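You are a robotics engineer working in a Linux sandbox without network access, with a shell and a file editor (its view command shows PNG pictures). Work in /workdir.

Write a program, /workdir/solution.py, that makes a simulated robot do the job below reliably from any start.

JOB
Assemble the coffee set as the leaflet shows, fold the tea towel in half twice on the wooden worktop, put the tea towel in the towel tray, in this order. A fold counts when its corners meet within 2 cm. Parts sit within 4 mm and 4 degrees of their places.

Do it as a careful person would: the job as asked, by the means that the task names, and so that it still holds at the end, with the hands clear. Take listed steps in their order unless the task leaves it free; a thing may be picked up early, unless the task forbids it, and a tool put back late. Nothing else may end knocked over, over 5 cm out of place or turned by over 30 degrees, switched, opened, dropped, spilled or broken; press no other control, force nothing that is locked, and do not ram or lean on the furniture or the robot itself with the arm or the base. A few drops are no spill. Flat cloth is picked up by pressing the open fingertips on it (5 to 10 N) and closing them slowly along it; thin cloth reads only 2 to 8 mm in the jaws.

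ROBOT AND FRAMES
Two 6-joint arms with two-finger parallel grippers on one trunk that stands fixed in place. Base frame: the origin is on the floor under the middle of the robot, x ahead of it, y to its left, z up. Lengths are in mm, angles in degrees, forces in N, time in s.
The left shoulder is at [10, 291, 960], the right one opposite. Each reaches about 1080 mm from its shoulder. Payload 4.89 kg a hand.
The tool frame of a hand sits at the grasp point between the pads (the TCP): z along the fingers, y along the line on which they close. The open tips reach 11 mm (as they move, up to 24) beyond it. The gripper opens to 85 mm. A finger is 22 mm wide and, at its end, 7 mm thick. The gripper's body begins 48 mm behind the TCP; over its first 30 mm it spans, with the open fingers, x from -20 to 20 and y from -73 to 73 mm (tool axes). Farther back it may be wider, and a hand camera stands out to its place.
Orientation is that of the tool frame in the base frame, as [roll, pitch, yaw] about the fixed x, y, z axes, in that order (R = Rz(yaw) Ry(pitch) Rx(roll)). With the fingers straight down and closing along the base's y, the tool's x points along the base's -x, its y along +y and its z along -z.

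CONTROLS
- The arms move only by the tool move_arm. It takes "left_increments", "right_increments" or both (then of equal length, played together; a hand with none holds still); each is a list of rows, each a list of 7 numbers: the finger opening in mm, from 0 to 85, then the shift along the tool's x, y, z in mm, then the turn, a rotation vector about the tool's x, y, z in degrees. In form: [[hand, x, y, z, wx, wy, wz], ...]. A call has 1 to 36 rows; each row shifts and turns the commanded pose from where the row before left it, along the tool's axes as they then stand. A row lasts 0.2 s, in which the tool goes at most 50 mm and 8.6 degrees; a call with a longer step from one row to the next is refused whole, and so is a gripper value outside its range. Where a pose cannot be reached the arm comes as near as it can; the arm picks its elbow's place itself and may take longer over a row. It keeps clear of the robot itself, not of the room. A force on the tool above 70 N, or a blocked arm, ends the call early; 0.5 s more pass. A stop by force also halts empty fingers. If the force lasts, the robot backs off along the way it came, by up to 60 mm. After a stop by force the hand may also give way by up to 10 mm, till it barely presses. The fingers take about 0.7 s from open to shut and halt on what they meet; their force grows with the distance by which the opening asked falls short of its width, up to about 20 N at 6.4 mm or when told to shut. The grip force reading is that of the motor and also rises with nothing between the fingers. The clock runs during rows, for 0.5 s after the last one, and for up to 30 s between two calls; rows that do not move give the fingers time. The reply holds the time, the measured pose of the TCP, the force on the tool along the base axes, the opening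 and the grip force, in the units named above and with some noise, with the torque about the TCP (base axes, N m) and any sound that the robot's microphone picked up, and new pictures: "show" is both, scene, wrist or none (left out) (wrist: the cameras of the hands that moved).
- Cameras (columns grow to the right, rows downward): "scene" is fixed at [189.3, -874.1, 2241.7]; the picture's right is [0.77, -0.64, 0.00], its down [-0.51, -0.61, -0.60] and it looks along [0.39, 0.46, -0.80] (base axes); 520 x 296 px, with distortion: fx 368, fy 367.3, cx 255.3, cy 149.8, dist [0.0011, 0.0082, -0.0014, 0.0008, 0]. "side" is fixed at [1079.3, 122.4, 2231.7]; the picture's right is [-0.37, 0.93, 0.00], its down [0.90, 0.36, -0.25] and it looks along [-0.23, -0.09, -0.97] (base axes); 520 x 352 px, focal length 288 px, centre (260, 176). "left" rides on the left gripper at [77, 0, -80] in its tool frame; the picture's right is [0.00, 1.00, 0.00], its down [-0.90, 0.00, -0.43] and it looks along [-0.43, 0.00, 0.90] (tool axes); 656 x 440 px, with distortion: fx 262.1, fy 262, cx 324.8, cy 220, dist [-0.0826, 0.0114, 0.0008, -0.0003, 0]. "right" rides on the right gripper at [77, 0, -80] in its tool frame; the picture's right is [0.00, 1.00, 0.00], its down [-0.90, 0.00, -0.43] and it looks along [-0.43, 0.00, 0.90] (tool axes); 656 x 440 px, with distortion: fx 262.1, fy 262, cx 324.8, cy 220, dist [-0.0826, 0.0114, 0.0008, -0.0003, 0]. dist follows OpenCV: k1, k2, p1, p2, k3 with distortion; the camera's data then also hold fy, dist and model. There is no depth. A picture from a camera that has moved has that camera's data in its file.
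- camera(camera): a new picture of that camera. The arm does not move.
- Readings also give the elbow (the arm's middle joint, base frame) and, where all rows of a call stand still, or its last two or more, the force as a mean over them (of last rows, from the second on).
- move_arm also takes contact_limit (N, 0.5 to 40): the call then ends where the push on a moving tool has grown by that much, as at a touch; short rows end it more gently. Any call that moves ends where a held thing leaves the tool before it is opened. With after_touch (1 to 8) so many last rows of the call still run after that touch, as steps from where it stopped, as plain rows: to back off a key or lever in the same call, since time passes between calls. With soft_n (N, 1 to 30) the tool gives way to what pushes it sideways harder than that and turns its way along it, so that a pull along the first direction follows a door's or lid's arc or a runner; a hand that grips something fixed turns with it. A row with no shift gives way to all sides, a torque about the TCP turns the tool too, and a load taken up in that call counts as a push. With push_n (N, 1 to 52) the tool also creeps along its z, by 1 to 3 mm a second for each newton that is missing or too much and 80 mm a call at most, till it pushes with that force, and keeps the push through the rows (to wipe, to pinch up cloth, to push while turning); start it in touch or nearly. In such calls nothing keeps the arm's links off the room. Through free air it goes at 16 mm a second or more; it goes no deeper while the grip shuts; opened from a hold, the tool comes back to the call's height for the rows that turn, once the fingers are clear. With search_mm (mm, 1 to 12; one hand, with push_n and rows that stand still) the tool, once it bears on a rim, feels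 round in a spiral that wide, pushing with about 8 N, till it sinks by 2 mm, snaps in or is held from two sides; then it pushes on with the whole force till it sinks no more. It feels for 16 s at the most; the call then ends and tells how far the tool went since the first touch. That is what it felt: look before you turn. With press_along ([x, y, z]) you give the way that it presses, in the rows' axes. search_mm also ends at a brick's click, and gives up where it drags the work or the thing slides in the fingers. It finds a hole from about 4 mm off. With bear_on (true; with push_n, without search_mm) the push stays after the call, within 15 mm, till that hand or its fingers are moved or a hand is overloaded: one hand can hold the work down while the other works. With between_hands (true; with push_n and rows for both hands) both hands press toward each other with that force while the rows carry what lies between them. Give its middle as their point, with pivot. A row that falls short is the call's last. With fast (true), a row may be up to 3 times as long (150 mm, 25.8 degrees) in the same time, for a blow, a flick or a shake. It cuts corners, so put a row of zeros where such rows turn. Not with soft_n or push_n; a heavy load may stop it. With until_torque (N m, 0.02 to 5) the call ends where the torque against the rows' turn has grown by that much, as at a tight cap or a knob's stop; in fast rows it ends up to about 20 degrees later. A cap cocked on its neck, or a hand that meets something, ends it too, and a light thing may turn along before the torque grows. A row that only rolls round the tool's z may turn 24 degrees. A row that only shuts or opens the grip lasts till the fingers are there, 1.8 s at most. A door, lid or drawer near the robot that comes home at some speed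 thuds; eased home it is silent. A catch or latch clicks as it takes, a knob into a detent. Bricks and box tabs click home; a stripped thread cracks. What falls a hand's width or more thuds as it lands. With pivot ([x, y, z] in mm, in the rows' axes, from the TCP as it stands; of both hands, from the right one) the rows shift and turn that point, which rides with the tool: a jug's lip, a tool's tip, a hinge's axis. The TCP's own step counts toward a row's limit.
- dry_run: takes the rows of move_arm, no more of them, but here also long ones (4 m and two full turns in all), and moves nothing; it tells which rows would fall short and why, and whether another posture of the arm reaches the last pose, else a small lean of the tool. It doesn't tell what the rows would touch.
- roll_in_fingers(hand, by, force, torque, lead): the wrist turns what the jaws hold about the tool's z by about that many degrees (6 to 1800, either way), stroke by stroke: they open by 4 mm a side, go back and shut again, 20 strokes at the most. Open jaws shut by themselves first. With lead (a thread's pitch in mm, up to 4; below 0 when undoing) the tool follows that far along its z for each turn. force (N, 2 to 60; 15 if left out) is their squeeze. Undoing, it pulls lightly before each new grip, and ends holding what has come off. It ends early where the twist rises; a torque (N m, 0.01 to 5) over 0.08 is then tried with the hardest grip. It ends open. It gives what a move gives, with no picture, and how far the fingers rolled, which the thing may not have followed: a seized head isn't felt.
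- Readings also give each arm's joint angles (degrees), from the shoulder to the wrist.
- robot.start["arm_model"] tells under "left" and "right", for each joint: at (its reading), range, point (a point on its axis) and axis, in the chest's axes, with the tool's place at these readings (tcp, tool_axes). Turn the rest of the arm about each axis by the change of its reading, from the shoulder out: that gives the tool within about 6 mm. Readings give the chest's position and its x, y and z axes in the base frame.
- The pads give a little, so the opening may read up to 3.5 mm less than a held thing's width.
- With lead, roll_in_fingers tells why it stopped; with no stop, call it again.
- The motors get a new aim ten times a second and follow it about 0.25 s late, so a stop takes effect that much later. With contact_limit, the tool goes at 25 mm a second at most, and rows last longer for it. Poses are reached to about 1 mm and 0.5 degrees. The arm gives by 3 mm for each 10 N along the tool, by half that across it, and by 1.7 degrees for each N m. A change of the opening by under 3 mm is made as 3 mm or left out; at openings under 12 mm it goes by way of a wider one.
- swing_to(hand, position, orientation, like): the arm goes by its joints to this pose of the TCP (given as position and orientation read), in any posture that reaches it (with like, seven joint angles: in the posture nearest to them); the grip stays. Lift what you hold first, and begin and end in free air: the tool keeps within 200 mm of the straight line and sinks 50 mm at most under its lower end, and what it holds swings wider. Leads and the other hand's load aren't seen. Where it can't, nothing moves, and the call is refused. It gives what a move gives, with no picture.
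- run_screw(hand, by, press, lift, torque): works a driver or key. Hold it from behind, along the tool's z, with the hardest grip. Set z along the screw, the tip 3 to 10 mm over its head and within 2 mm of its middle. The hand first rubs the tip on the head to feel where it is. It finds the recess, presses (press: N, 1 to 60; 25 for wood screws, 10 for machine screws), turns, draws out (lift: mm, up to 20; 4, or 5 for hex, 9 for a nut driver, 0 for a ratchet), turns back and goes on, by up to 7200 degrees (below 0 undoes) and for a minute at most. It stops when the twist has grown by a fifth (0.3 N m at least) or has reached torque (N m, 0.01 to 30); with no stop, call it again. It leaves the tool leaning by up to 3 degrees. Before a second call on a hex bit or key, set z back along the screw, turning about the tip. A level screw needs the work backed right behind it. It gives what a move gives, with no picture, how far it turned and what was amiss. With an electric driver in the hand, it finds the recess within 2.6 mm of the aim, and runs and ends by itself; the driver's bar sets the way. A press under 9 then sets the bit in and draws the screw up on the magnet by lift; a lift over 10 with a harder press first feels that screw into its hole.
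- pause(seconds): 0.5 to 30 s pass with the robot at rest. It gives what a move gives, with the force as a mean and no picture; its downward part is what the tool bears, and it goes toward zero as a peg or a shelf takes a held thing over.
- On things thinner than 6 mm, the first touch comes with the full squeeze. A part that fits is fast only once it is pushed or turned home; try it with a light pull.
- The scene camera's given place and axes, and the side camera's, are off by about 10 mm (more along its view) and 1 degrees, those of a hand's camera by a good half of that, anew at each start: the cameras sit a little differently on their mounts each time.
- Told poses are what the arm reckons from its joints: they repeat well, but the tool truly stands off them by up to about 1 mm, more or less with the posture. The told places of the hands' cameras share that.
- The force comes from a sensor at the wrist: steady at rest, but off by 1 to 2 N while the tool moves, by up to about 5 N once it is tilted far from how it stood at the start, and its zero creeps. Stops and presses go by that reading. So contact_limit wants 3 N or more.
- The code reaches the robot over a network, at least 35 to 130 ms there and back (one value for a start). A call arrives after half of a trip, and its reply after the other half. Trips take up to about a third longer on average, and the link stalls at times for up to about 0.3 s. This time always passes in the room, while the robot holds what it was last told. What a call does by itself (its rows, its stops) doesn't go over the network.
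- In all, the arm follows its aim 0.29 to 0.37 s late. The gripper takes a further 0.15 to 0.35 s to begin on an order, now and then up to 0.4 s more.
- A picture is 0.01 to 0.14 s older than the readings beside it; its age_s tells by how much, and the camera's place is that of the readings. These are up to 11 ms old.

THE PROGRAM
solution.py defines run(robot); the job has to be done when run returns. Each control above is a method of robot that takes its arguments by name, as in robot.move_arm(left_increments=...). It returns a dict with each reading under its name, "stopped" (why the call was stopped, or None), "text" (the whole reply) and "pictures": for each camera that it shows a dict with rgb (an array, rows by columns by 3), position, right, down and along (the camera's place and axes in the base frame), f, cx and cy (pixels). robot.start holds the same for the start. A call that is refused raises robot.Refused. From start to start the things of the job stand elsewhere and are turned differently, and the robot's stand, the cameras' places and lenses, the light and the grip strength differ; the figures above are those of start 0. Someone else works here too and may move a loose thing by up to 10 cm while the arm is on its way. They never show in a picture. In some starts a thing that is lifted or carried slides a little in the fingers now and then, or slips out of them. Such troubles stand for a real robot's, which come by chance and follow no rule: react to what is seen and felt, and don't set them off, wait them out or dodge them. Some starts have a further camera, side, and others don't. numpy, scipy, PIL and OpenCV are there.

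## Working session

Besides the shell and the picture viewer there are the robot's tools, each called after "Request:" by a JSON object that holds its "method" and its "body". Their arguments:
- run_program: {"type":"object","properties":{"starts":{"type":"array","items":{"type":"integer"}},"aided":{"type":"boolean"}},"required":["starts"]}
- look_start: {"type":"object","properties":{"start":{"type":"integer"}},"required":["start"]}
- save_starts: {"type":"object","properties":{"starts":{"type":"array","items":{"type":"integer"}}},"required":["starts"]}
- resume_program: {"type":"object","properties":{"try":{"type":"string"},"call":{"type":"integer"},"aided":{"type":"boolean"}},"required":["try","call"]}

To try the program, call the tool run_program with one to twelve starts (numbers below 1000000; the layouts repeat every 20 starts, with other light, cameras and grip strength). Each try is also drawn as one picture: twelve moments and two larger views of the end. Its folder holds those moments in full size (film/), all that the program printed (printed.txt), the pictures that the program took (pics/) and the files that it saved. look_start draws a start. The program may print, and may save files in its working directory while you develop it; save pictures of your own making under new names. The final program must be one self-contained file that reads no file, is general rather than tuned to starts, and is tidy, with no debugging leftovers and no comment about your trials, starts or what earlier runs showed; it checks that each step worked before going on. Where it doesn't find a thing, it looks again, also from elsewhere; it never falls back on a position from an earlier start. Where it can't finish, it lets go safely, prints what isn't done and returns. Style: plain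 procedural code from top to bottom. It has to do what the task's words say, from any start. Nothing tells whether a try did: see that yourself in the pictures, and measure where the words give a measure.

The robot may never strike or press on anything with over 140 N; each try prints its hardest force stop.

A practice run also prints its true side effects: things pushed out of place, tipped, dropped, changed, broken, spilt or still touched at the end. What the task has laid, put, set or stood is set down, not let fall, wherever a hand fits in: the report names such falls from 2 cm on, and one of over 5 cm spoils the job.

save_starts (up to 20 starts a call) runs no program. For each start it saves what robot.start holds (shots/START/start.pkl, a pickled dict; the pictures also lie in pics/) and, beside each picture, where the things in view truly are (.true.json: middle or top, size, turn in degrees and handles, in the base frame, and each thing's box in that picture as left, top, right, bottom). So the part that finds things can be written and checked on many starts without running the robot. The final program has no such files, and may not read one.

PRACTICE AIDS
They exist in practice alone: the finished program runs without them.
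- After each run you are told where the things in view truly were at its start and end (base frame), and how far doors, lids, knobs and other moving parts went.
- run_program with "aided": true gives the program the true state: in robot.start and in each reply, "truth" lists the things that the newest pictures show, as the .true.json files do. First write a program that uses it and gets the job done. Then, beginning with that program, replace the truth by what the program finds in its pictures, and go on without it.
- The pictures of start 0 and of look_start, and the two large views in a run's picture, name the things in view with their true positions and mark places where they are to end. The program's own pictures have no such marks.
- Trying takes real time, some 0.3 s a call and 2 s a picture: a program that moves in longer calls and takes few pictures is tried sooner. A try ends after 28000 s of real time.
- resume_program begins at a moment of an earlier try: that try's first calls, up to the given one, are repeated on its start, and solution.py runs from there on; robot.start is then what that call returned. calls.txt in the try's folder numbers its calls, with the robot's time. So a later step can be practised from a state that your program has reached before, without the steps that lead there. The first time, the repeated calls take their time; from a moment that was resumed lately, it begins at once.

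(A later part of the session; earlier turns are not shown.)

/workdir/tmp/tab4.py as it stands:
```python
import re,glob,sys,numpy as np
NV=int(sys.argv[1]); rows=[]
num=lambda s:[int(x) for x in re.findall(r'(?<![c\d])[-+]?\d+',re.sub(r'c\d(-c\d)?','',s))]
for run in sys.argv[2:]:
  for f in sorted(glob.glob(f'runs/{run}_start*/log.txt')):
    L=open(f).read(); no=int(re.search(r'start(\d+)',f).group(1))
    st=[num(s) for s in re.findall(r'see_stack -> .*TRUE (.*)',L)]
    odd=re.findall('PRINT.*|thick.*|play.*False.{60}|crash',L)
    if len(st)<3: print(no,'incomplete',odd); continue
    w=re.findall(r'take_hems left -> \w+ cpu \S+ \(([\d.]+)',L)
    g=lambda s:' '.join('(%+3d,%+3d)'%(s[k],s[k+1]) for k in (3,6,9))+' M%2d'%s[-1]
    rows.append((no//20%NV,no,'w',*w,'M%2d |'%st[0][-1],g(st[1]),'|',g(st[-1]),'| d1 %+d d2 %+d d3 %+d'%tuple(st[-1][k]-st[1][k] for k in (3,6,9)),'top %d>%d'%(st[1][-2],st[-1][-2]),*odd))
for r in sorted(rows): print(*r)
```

```bash
cd /workdir; python3 -c "
import cv2,numpy as np
ims=[cv2.imread(f'runs/070_start2331/pics/{n}.png') for n in ('097_left','097_right','106_left','106_right')]
cv2.imwrite('tmp/m.png',np.vstack([np.hstack(ims[:2]),np.hstack(ims[2:])]))
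"; grep -h "pinch \[left,right\]" runs/0[5-7]*/log.txt | awk '{print $(NF-1),$NF}' | sort | uniq -c | sort -k1nr | head -40; for f in runs/0[4-7]*/log.txt; do grep -A2 "pinch \[left,right\]" $f | tr '\n' ' ' | sed -E 's/.*cpu 0.0 (\[[0-9., ]+\]).*TRUE (.*)/\1 \2/' | awk -v f=$f '{print f, $0}'; done > tmp/f1.txt; wc -l tmp/f1.txt; awk '{ if ($NF>12) print }' tmp/f1.txt | tail -40
```

```text
     51 [2.0, 2.0]
     31 [1.9, 1.9]
     16 [2.1, 2.1]
      7 [2.3, 2.3]
      7 [2.4, 2.4]
      5 [2.0, 2.4]
      5 [2.5, 2.5]
      3 [2.2, 2.2]
      2 [1.9, 2.4]
      2 [2.1, 2.3]
      2 [2.1, 2.8]
      2 [2.2, 2.5]
      2 [2.4, 2.0]
      1 [1.9, 2.2]
      1 [1.9, 2.6]
      1 [2.0, 1.5]
      1 [2.0, 2.3]
      1 [2.0, 2.5]
      1 [2.0, 3.2]
      1 [2.2, 1.9]
      1 [2.4, 1.9]
      1 [2.4, 2.9]
      1 [2.4, 3.2]
      1 [2.5, 2.1]
      1 [2.6, 2.6]
      1 [2.8, 2.0]
      1 [2.8, 3.1]
      1 [3.2, 2.8]
      1 [3.3, 2.4]
      1 [3.4, 2.3]
      1 [3.5, 2.5]
      1 [3.6, 2.3]
      1 [3.6, 3.2]
      1 [4.0, 2.0]
      1 [4.0, 2.3]
202 tmp/f1.txt
runs/054_start540/log.txt   64.6 # pinch [left,right] 36 -> True cpu 0.1 [2.0, 2.0]   69.7 # carry -> True cpu 0.1    78.5 # see_towel -> (564,-113) (706,-111) (702,294) (552,279) cpu 0.2 TRUE c0(-14,-115,-9) c1(+13,-2,11) c3(-12,287,-2) c2-c3(-11,-7,3) top 15 MAX 13 
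runs/054_start542/log.txt [2.4, 2.4] c0(-14,-163,-10) c1(+8,-2,9) c3(-9,240,-1) c2-c3(-12,-7,1) top 15 MAX 14 
runs/054_start546/log.txt [2.2, 2.5] c0(-15,-113,-9) c1(+13,-2,11) c3(-9,289,-2) c2-c3(-15,-8,-2) top 15 MAX 17 
runs/054_start555/log.txt [2.1, 2.1] c0(-13,-112,-9) c1(+11,-1,11) c3(-8,291,-1) c2-c3(-13,-7,2) top 15 MAX 15 
runs/054_start560/log.txt   63.0 # pinch [left,right] 36 -> True cpu 0.1 [2.1, 2.8]   68.4 # carry -> True cpu 0.1    77.2 # see_towel -> (562,-109) (702,-106) (699,299) (549,281) cpu 0.2 TRUE c0(-12,-112,-9) c1(+6,+0,8) c3(-9,291,-4) c2-c3(-14,-6,-3) top 15 MAX 15 
runs/054_start562/log.txt   60.7 # pinch [left,right] 36 -> True cpu 0.1 [1.9, 1.9]   65.8 # carry -> True cpu 0.1    74.4 # see_towel -> (563,-159) (703,-157) (703,247) (552,231) cpu 0.2 TRUE c0(-16,-163,-9) c1(+11,-1,10) c3(-9,239,-1) c2-c3(-13,-7,1) top 15 MAX 15 
runs/054_start566/log.txt   64.4 # pinch [left,right] 36 -> True cpu 0.1 [1.9, 1.9]   69.6 # carry -> True cpu 0.0    78.7 # see_towel -> (564,-109) (704,-106) (702,298) (551,283) cpu 0.2 TRUE c0(-14,-114,-9) c1(+13,-1,11) c3(-9,288,-2) c2-c3(-12,-6,2) top 15 MAX 13 
runs/054_start575/log.txt [1.9, 1.9] c0(-14,-113,-6) c1(+12,-1,11) c3(-9,289,0) c2-c3(-13,-6,4) top 15 MAX 14 
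runs/068_start2283/log.txt [2.1, 2.1] c0(-15,-111,-12) c1(+13,-2,10) c3(-8,290,0) c2-c3(-7,-6,8) top 15 MAX 13 
runs/068_start2285/log.txt [2.0, 2.0] c0(-14,-56,-8) c1(+17,-1,11) c3(-11,346,-1) c2-c3(-5,-6,9) top 15 MAX 17 
runs/068_start2287/log.txt [2.0, 2.0] c0(-15,-113,-6) c1(+16,+0,11) c3(-12,289,-1) c2-c3(-5,-5,9) top 15 MAX 16 
runs/068_start2293/log.txt [4.0, 2.3] c0(-15,-91,-12) c1(+13,-1,11) c3(-15,310,-10) c2-c3(-9,-5,-2) top 15 MAX 13 
runs/068_start2297/log.txt [1.9, 1.9] c0(-17,-104,-9) c1(+15,-2,11) c3(-8,298,0) c2-c3(-7,-6,9) top 15 MAX 15 
runs/068_start2299/log.txt [2.1, 2.1] c0(-13,-63,-7) c1(+14,+0,11) c3(-13,339,-2) c2-c3(-3,-6,10) top 15 MAX 14 
runs/070_start2331/log.txt [2.0, 1.5] c0(-13,-112,-8) c1(+32,+2,15) c3(-10,289,1) c2-c3(+29,+0,7) top 22 MAX 32 
```

View /workdir/tmp/m.png

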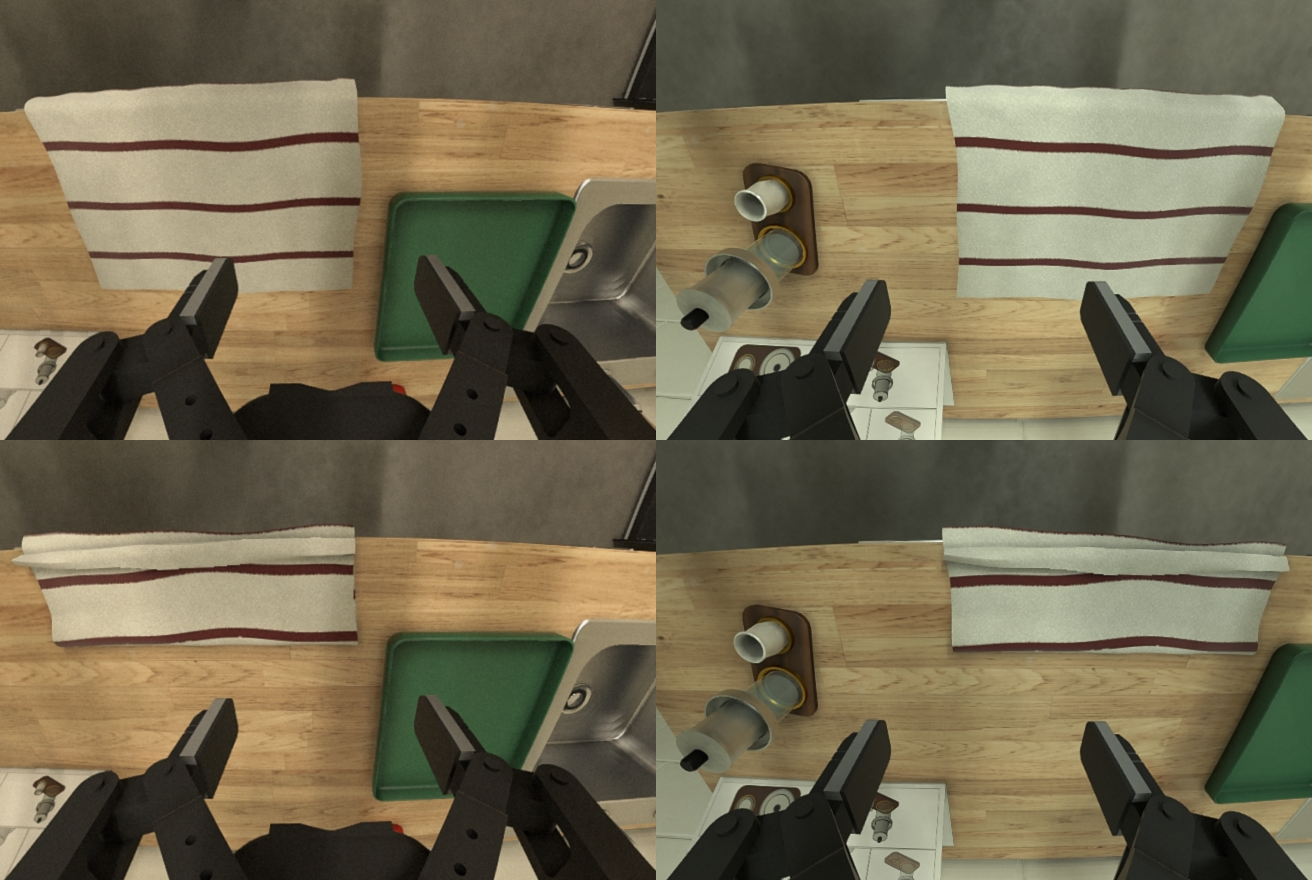

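```bash
cd /workdir; ls runs/065_start1209; grep -n "" runs/065_start1209/calls.txt | sed -n 88,125p | cut -c1-330; grep -h "pinch \[left,right\]" runs/0[2-7]*/log.txt | grep -c "1\.[0-7][],]"; grep -A2 "pinch \[left,right\].* \[.*1\.[0-7][],]" runs/0[2-7]*/log.txt | cut -c1-260 | tail -40
```

```text
calls.txt
film
film.png
pics
printed.txt
solution.py
88:88 197.2 s move_arm
89:89 198.8 s move_arm
90:90 203.4 s move_arm
91:91 208.6 s move_arm
92:92 210.1 s move_arm
93:93 213.1 s move_arm
94:94 217.7 s move_arm
95:95 224.7 s move_arm
96:96 226.6 s move_arm
97:97 229.2 s move_arm
98:98 231.0 s move_arm
99:99 233.2 s move_arm
100:100 234.7 s move_arm
101:101 237.5 s move_arm
102:102 239.1 s move_arm
103:103 240.7 s move_arm
104:104 243.5 s move_arm
105:105 251.2 s move_arm
106:106 252.8 s move_arm
107:107 254.7 s move_arm
108:108 256.1 s move_arm
109:109 258.3 s move_arm
110:110 264.1 s move_arm
111:111 267.9 s move_arm
112:112 269.7 s move_arm
113:113 272.4 s move_arm
114:114 274.0 s move_arm
115:115 275.5 s move_arm
116:116 281.5 s move_arm
117:117 283.3 s move_arm
118:118 286.9 s move_arm
119:119 290.1 s move_arm
120:120 291.9 s move_arm
121:121 294.4 s move_arm
122:122 296.0 s move_arm
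123:123 297.5 s move_arm
124:124 300.5 s move_arm
125:125 302.3 s move_arm
4
runs/022_start0/log.txt:  66.1 # pinch [left,right] 36 -> True cpu 0.0 [1.7, 2.1]
runs/022_start0/log.txt-  66.1 # PRINT Not done: row 1 steps farther than a row can; nothing moved
runs/022_start0/log.txt-  66.1 # over
--
runs/022_start40/log.txt:  71.7 # pinch [left,right] 36 -> True cpu 0.0 [1.9, 1.6]
runs/022_start40/log.txt-  71.7 # PRINT Not done: row 1 steps farther than a row can; nothing moved
runs/022_start40/log.txt-  71.7 # over
--
runs/024_start46/log.txt:  42.4 # pinch [left,right] 36 -> True cpu 0.0 [2.8, 1.6]
runs/024_start46/log.txt-  48.4 # X 1 left 25 12 2.8 2.8 z0 4.0
runs/024_start46/log.txt-  48.4 # X 1 right 16 16 1.6 1.2 z0 1.0
--
runs/070_start2331/log.txt: 192.9 # pinch [left,right] 36 -> True cpu 0.0 [2.0, 1.5]
runs/070_start2331/log.txt- 198.1 # carry -> True cpu 0.0 
runs/070_start2331/log.txt- 207.0 # see_towel -> (611,-106) (751,-104) (752,299) (614,290) cpu 0.2 TRUE c0(-13,-112,-8) c1(+32,+2,15) c3(-10,289,1) c2-c3(+29,+0,7) top 22 MAX 32
```

```bash
cd /workdir; cat tmp/bim.py; python3 tmp/bim.py 070; python3 tmp/bim.py 068;  python3 tmp/tab4.py 1 070; cat src/c_see.py | sed -n 1,110p
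```

```text
import re,glob,sys,numpy as np
num=lambda s:[int(x) for x in re.findall(r'(?<![c\d])[-+]?\d+',re.sub(r'c\d(-c\d)?','',s))]
R=[]
for run in sys.argv[1:]:
  for f in sorted(glob.glob(f'runs/{run}_start*/log.txt')):
    L=open(f).read(); no=int(re.search(r'start(\d+)',f).group(1))
    tw=re.findall(r'see_towel -> (.*?) cpu \S+ TRUE (.*)',L); st=re.findall(r'see_stack -> (.*?) cpu \S+ TRUE (.*)',L)
    if not st: continue
    t=num(tw[-1][1]); s=num(st[0][1]); t0=num(tw[-2][1]); t00=num(tw[0][1])
    R.append((run,no//20%3,s[1]-t[1],no,'dx %+d'%(s[0]-t[0]),'c0 before',t[0],t[2],'c1',t[3:6],'c3',t[6],t[8],'c2-c3',t[9:11],'| off c2 %+d c3 %+d'%(s[7],s[10]),'top',t[-2],s[-2],'y',t[1],'edge',t0[0], 'skew', t0[3]-t0[6]))
for r in sorted(R): print(*r)
070 2 -13 2337 dx +9 c0 before -16 -15 c1 [3, 4, 4] c3 -13 -5 c2-c3 [-1, 0] | off c2 +6 c3 +7 top 16 20 y -104 edge 560 skew 1
070 2 -6 2324 dx +3 c0 before -13 -5 c1 [10, 4, 10] c3 -15 -5 c2-c3 [-3, 0] | off c2 +5 c3 +9 top 16 19 y -114 edge 562 skew 2
070 2 -4 2325 dx +3 c0 before -12 -3 c1 [10, 4, 12] c3 -14 -2 c2-c3 [-2, -2] | off c2 +3 c3 +3 top 16 20 y -56 edge 561 skew 3
070 2 -2 2323 dx +4 c0 before -14 -10 c1 [9, 1, 9] c3 -12 -2 c2-c3 [-5, -3] | off c2 -4 c3 -5 top 15 25 y -113 edge 561 skew 1
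070 2 -2 2332 dx +1 c0 before -11 -3 c1 [10, 3, 11] c3 -15 -6 c2-c3 [-3, 1] | off c2 +2 c3 +3 top 16 26 y -112 edge 560 skew 5
070 2 -2 2339 dx +4 c0 before -11 -10 c1 [2, 3, 6] c3 -14 -9 c2-c3 [-4, 0] | off c2 -1 c3 +1 top 16 20 y -65 edge 561 skew 3
070 2 1 2334 dx +2 c0 before -12 -7 c1 [10, 3, 9] c3 -14 -5 c2-c3 [-2, -1] | off c2 +1 c3 +1 top 16 20 y -112 edge 560 skew 3
070 2 3 2328 dx +2 c0 before -15 -12 c1 [4, 2, 7] c3 -13 -1 c2-c3 [-2, -2] | off c2 -7 c3 -8 top 16 26 y -110 edge 562 skew 2
070 2 4 2329 dx +7 c0 before -11 -9 c1 [0, 2, 5] c3 -11 -4 c2-c3 [-9, -1] | off c2 -12 c3 -8 top 15 26 y -113 edge 611 skew 3
070 2 5 2330 dx +3 c0 before -13 -9 c1 [4, 2, 7] c3 -12 -2 c2-c3 [-5, -1] | off c2 -15 c3 -10 top 16 26 y -112 edge 561 skew 1
070 2 6 2322 dx +3 c0 before -14 -10 c1 [7, 2, 8] c3 -12 -1 c2-c3 [-2, -3] | off c2 -15 c3 -12 top 16 27 y -162 edge 561 skew 0
068 0 -15 2285 dx +12 c0 before -14 -8 c1 [17, -1, 11] c3 -11 -1 c2-c3 [-5, -6] | off c2 +4 c3 +2 top 15 24 y -56 edge 561 skew 1
068 0 -14 2280 dx +8 c0 before -13 -10 c1 [11, 0, 10] c3 -13 -4 c2-c3 [-5, -5] | off c2 +5 c3 +4 top 15 25 y -112 edge 561 skew 3
068 0 -14 2287 dx +10 c0 before -15 -6 c1 [16, 0, 11] c3 -12 -1 c2-c3 [-5, -5] | off c2 +6 c3 +5 top 15 22 y -113 edge 561 skew 1
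068 0 -9 2283 dx +5 c0 before -15 -12 c1 [13, -2, 10] c3 -8 0 c2-c3 [-7, -6] | off c2 -5 c3 -7 top 15 29 y -111 edge 561 skew 1
068 0 -5 2289 dx +3 c0 before -15 -16 c1 [4, -3, 6] c3 -11 -6 c2-c3 [-12, -5] | off c2 +1 c3 -9 top 15 19 y -117 edge -14 skew 17
068 0 -4 2290 dx +6 c0 before -17 -11 c1 [9, 1, 9] c3 -11 -1 c2-c3 [-8, -5] | off c2 -10 c3 -10 top 16 21 y -112 edge 561 skew 0
068 0 -4 2299 dx +1 c0 before -13 -7 c1 [14, 0, 11] c3 -13 -2 c2-c3 [-3, -6] | off c2 -3 c3 -6 top 15 26 y -63 edge 562 skew 2
068 0 -2 2294 dx +0 c0 before -13 -9 c1 [12, 0, 11] c3 -14 -4 c2-c3 [-4, -5] | off c2 -3 c3 -3 top 15 23 y -113 edge 561 skew 4
068 0 -2 2297 dx +4 c0 before -17 -9 c1 [15, -2, 11] c3 -8 0 c2-c3 [-7, -6] | off c2 -7 c3 -11 top 15 27 y -104 edge 560 skew -1
068 0 -1 2282 dx +3 c0 before -15 -11 c1 [11, 0, 10] c3 -12 -2 c2-c3 [-7, -6] | off c2 -9 c3 -13 top 15 29 y -163 edge 562 skew 3
068 0 -1 2293 dx +4 c0 before -15 -12 c1 [13, -1, 11] c3 -15 -10 c2-c3 [-9, -5] | off c2 -5 c3 -8 top 15 26 y -91 edge 560 skew 1
068 0 0 2291 dx +0 c0 before -15 -17 c1 [8, -3, 8] c3 -3 1 c2-c3 [-8, -6] | off c2 -16 c3 -15 top 15 33 y -110 edge 611 skew 2
2331 incomplete ['PRINT Not done: fold the tea towel, put the tea towel in the tray (the second fold was not made).']
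0 2322 w 2.5 3.2 M16 | ( +2, -5) (-14, -1) (-11, -5) M16 | ( +6, -4) ( -7, +0) ( +0, +0) M14 | d1 +4 d2 +7 d3 +11 top 22>23
0 2323 w 3.6 M 8 | ( +1, -9) ( -5, -2) ( -5,-10) M11 | ( +7, -7) ( +3, -1) ( +6, -7) M10 | d1 +6 d2 +8 d3 +11 top 23>27
0 2324 w 3.5 M13 | ( +5, -6) ( +5, +3) (+10, +4) M11 | ( +8, -4) (+10, +4) (+20, +6) M21 | d1 +3 d2 +5 d3 +10 top 20>23
0 2325 w 4.0 M 9 | ( +2, -9) ( +2, -1) ( +4, -6) M 9 | ( +4, -8) ( +9, +0) (+14, -4) M15 | d1 +2 d2 +7 d3 +10 top 20>24
0 2328 w 3.6 M11 | ( +2, -7) ( -7, -6) ( -7,-11) M13 | ( +5, -5) ( -1, -5) ( +4, -7) M 8 | d1 +3 d2 +6 d3 +11 top 22>24
0 2329 w 2.4 2.9 3.2 M17 | ( +2, +4) (-12,+12) ( -7, +5) M17 | ( +2, +4) (-16,+11) ( -5, +7) M19 | d1 +0 d2 -4 d3 +2 top 24>31
0 2330 w 2.4 3.7 M18 | ( +2, -3) (-16, +2) (-10, -3) M19 | (+14, +1) ( -4, +6) ( +7, +7) M19 | d1 +12 d2 +12 d3 +17 top 23>24 play set_down filter chamber False stopped in row 5 (right hand): the held thing left the tool
0 2332 w 3.6 M 9 | ( +4, -6) ( +1, +4) ( +5, -1) M10 | ( +6, -5) ( +9, +4) (+17, +2) M17 | d1 +2 d2 +8 d3 +12 top 25>27
0 2334 w 3.4 M 9 | ( +4, -6) ( +1, +3) ( +3, +0) M 9 | ( +7, -4) ( +7, +4) (+15, +4) M16 | d1 +3 d2 +6 d3 +12 top 20>22
0 2337 w 4.0 M 7 | ( +5, -9) ( +6, -3) ( +9, -5) M10 | ( +4, -7) ( +5, -4) (+16, -1) M16 | d1 -1 d2 -1 d3 +7 top 20>23
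0 2339 w 3.6 M 6 | ( +4, -6) ( -1, -3) ( +2, -5) M 7 | ( +6, -5) ( +5, -1) (+12, -2) M12 | d1 +2 d2 +6 d3 +10 top 20>23
# ---------------------------------------------------------------- pictures

def view(hand):
    """The newest picture of a hand's camera, with its tones and the pixels that the fingers leave free."""
    picture = now['pictures'][hand]
    log = np.log(picture['rgb'].astype(np.float32) + 6)
    tones = [log.mean(2), log[..., 2] - log[..., 0], log[..., 1] - 0.55 * log[..., 0] - 0.45 * log[..., 2]]
    tones.append(tones[BLUE] - np.float32(np.interp(picture['rgb'][..., 0], (244, 252), (0, 0.14))))
    t = 8 + 1.1 * width(hand)
    finger = np.array([(0, 408), (t + 10, 408), (t + 12, 355), (t + 8, 330), (t - 12, 280), (t - 12, 256), (t + 36, 256),
                       (t + 80, 325), (t + 150, 335), (t + 235, 425), (t + 235, 445), (0, 445)])
    free = np.ones(log.shape[:2], np.uint8)
    for side in (1, -1):
        cv2.fillPoly(free, [np.int32(finger * (side, 1) + (picture['cx'], picture['cy'] - 220))], 0)
    return dict(picture, hand=hand, tones=tones, free=free, position=vec(*picture['position']),
                axes=np.array([picture['right'], picture['down'], picture['along']], float))


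def eye(v, correction=None):
    """The place and the axes (as rows) of a view's camera, corrected for how it sits on its mount."""
    c = known[v['hand']] if correction is None else correction
    return v['position'] + c[:3] @ v['axes'], Rotation.from_rotvec(c[3:], degrees=True).as_matrix() @ v['axes']


def project(v, points):
    place, R = eye(v)
    q = (points - place) @ R.T
    depth = np.maximum(q[..., 2], 1)
    x, y = q[..., 0] / depth, q[..., 1] / depth
    k1, k2, p1, p2, k3 = v.get('dist', np.zeros(5))
    r = np.minimum(x * x + y * y, 4)
    s = 1 + r * (k1 + r * (k2 + r * k3))
    column = v['f'] * (x * s + 2 * p1 * x * y + p2 * (r + 2 * x * x)) + v['cx']
    row = v.get('fy', v['f']) * (y * s + p1 * (r + 2 * y * y) + 2 * p2 * x * y) + v['cy']
    return np.stack([column, row], -1).astype(np.float32)


def plane(low, high, cell, z):
    """A grid of points at height z; its rows go along x and its columns along y."""
    x, y = np.meshgrid(*[np.arange(low[k], high[k] + 1e-6, cell) for k in (0, 1)], indexing='ij')
    return np.stack([x, y, np.full_like(x, z)], -1)


def sample(image, pixels):
    return cv2.remap(image, pixels, None, cv2.INTER_LINEAR)


def blur(image, sigma):
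    return cv2.GaussianBlur(image, (0, 0), sigma)


def matches(a, b, half, span):
    """Where patches of one flattened picture lie in another: row, column, shift and how firm the shift is."""
    for r, c in np.argwhere((a[1] & b[1])[::20, ::20]) * 20:
        n = half + span
        s = cv2.matchTemplate(b[0][r - n:r + n + 1, c - n:c + n + 1], a[0][r - half:r + half + 1, c - half:c + half + 1],
                              cv2.TM_CCOEFF_NORMED)
        i, j = np.unravel_index(s.argmax(), s.shape)
        if s[i, j] < 0.6 or not (0 < i < 2 * span and 0 < j < 2 * span):
            continue
        k = s[i - 1:i + 2, j - 1:j + 2].astype(float)
        mixed = (k[0, 2] + k[2, 0] - k[0, 0] - k[2, 2]) / 4
        bend = np.array([[2 * k[1, 1] - k[0, 1] - k[2, 1], mixed], [mixed, 2 * k[1, 1] - k[1, 0] - k[1, 2]]])
        if np.linalg.eigvalsh(bend)[0] > 0.004:
            shift = vec(i, j) - span + np.linalg.solve(bend, vec(k[2, 1] - k[0, 1], k[1, 2] - k[1, 0]) / 2)
            yield r, c, shift, np.linalg.cholesky(bend / 0.2)


def calibrate(views):
    """Finds how both hand cameras sit on their mounts, from the wood grain that their views have in common."""
    cell, half = 1.5, 14
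    P = plane((560, -680), (1150, 700), cell, TABLE)
    for span in (12, 3):
        flat = []
        for v in views:
            pixels = project(v, P)
            light = sample(v['tones'][LIGHT], pixels)
            seen = sample(v['free'], pixels) * (norm(P - v['position']) < 560)
            flat.append((np.clip(blur(light, 0.8) - blur(light, 4), -0.08, 0.08),
                         cv2.erode(seen, np.ones((2 * (half + span) + 1,) * 2, np.uint8), borderValue=0)))
        pairs = []
        for i, j in itertools.combinations(range(len(views)), 2):
            found = [(P[r, c], P[r, c] + vec(*shift * cell, 0), firm) for r, c, shift, firm in matches(flat[i], flat[j], half, span)]
            if found:
                here, there, firm = map(np.array, zip(*found))
                rays = [(v, (points - eye(v)[0]) @ eye(v)[1].T) for v, points in ((views[i], here), (views[j], there))]
                pairs.append((*rays, firm))

        def landing(x, v, rays):
            place, R = eye(v, x[:6] if v['hand'] == 'left' else x[6:])
            d = rays @ R
            return place[:2] + d[:, :2] * (TABLE - place[2]) / d[:, 2:]

        def misses(x):
            apart = [np.einsum('ni,nij->nj', landing(x, *a) - landing(x, *b), firm).ravel() for a, b, firm in pairs]
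            return np.concatenate(apart + [x * np.tile((0.1, 0.1, 0.1, 0.8, 0.8, 0.8), 2)])

        x = np.r_[known['left'], known['right']]
        for scale in (3, 1, 0.4):
            x = least_squares(misses, x, loss='cauchy', f_scale=scale).x
        known['left'], known['right'] = x[:6], x[6:]
    agree = np.abs(misses(x)) < 0.6
    return agree.sum() > 400 and agree.mean() > 0.5


def circle_map(views, circles, low, high, cell, z, least=0.6):
    """How well a thing with these circles fits the views (up to 1) with its foot at each point of a grid."""
    n = int(43 / cell) + 2
    dx, dy = np.mgrid[-n:n + 1, -n:n + 1] * cell
    distance = np.hypot(dx, dy) + 1e-6
```

```bash
cd /workdir; for s in 2337 2324 2325 2323 2334 2328 2329 2330 2322; do echo == $s; grep -E "see_towel|see_stack" runs/070_start$s/log.txt | sed -n 3,4p | cut -c1-200; done; cat tmp/tab4.py; cat tmp/var.py; cat mk.sh
```

```text
== 2337
 191.8 # see_towel -> (558,-94) (696,-99) (699,306) (556,297) cpu 0.2 TRUE c0(-16,-104,-15) c1(+3,+4,4) c3(-13,298,-5) c2-c3(-1,+0,8) top 16 MAX 5
 237.4 # see_stack -> (556,-110) (703,-94) (678,102) (550,90) cpu 0.1 TRUE c0(-7,-117,-10) c1(+1,+6,8) c2(-4,+6,7) c3(-2,+7,13) top 20 MAX 7
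== 2324
 205.3 # see_towel -> (563,-104) (705,-103) (700,299) (556,289) cpu 0.2 TRUE c0(-13,-114,-5) c1(+10,+4,10) c3(-15,288,-5) c2-c3(-3,+0,7) top 16 MAX 11
 250.8 # see_stack -> (554,-114) (703,-108) (691,92) (548,81) cpu 0.1 TRUE c0(-10,-120,-9) c1(-1,+7,6) c2(-8,+5,2) c3(-9,+9,9) top 19 MAX 13
== 2325
 219.0 # see_towel -> (564,-47) (707,-46) (702,356) (557,346) cpu 0.2 TRUE c0(-12,-56,-3) c1(+10,+4,12) c3(-14,346,-2) c2-c3(-2,-2,10) top 16 MAX 11
 263.6 # see_stack -> (555,-57) (703,-55) (700,144) (546,133) cpu 0.1 TRUE c0(-9,-60,-14) c1(-2,+3,4) c2(-8,+3,1) c3(-4,+3,8) top 20 MAX 9
== 2323
 205.3 # see_towel -> (562,-107) (704,-108) (701,296) (555,287) cpu 0.2 TRUE c0(-14,-113,-10) c1(+9,+1,9) c3(-12,289,-2) c2-c3(-5,-3,8) top 15 MAX 9
 250.6 # see_stack -> (554,-121) (700,-112) (698,87) (543,75) cpu 0.2 TRUE c0(-10,-115,-13) c1(+0,+2,5) c2(-6,-4,4) c3(+2,-5,11) top 25 MAX 8
== 2334
 200.8 # see_towel -> (561,-103) (704,-104) (699,300) (555,289) cpu 0.2 TRUE c0(-12,-112,-7) c1(+10,+3,9) c3(-14,290,-5) c2-c3(-2,-1,7) top 16 MAX 10
 246.0 # see_stack -> (553,-111) (702,-110) (706,90) (545,85) cpu 0.1 TRUE c0(-10,-111,-8) c1(+3,+4,7) c2(-6,+1,6) c3(-3,+1,14) top 20 MAX 9
== 2328
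 200.1 # see_towel -> (559,-103) (699,-106) (699,298) (555,290) cpu 0.2 TRUE c0(-15,-110,-12) c1(+4,+2,7) c3(-13,292,-1) c2-c3(-2,-2,11) top 16 MAX 4
 245.1 # see_stack -> (555,-114) (703,-111) (708,87) (547,84) cpu 0.1 TRUE c0(-13,-107,-14) c1(-1,+2,3) c2(-2,-7,3) c3(+4,-8,8) top 26 MAX 11
== 2329
 202.9 # see_towel -> (609,-105) (750,-105) (749,300) (600,286) cpu 0.2 TRUE c0(-11,-113,-9) c1(+0,+2,5) c3(-11,288,-4) c2-c3(-9,-1,3) top 15 MAX 9
 254.4 # see_stack -> (600,-118) (749,-112) (745,92) (594,76) cpu 0.1 TRUE c0(-4,-109,-4) c1(-5,+1,4) c2(-12,-12,-2) c3(-5,-8,8) top 26 MAX 17
== 2330
 230.1 # see_towel -> (562,-103) (702,-106) (700,299) (554,288) cpu 0.2 TRUE c0(-13,-112,-9) c1(+4,+2,7) c3(-12,289,-2) c2-c3(-5,-1,10) top 16 MAX 5
 275.3 # see_stack -> (555,-117) (703,-113) (709,84) (547,84) cpu 0.1 TRUE c0(-10,-107,-10) c1(-2,+3,4) c2(-4,-15,0) c3(-1,-10,7) top 26 MAX 18
== 2322
 197.8 # see_towel -> (563,-155) (703,-156) (703,247) (557,238) cpu 0.2 TRUE c0(-14,-162,-10) c1(+7,+2,8) c3(-12,240,-1) c2-c3(-2,-3,11) top 16 MAX 7
 242.8 # see_stack -> (555,-167) (705,-165) (713,29) (551,35) cpu 0.2 TRUE c0(-11,-156,-14) c1(-1,+1,2) c2(-2,-15,-2) c3(+0,-12,6) top 27 MAX 16
import re,glob,sys,numpy as np
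NV=int(sys.argv[1]); rows=[]
num=lambda s:[int(x) for x in re.findall(r'(?<![c\d])[-+]?\d+',re.sub(r'c\d(-c\d)?','',s))]
for run in sys.argv[2:]:
  for f in sorted(glob.glob(f'runs/{run}_start*/log.txt')):
    L=open(f).read(); no=int(re.search(r'start(\d+)',f).group(1))
    st=[num(s) for s in re.findall(r'see_stack -> .*TRUE (.*)',L)]
    odd=re.findall('PRINT.*|thick.*|play.*False.{60}|crash',L)
    if len(st)<3: print(no,'incomplete',odd); continue
    w=re.findall(r'take_hems left -> \w+ cpu \S+ \(([\d.]+)',L)
    g=lambda s:' '.join('(%+3d,%+3d)'%(s[k],s[k+1]) for k in (3,6,9))+' M%2d'%s[-1]
    rows.append((no//20%NV,no,'w',*w,'M%2d |'%st[0][-1],g(st[1]),'|',g(st[-1]),'| d1 %+d d2 %+d d3 %+d'%tuple(st[-1][k]-st[1][k] for k in (3,6,9)),'top %d>%d'%(st[1][-2],st[-1][-2]),*odd))
for r in sorted(rows): print(*r)
#!/bin/sh
cd /workdir; cat src/[a-z]_*.py > main.py; cat main.py "$@" > solution.py; python3 -c "import ast;ast.parse(open('solution.py').read())"; wc -l main.py
```

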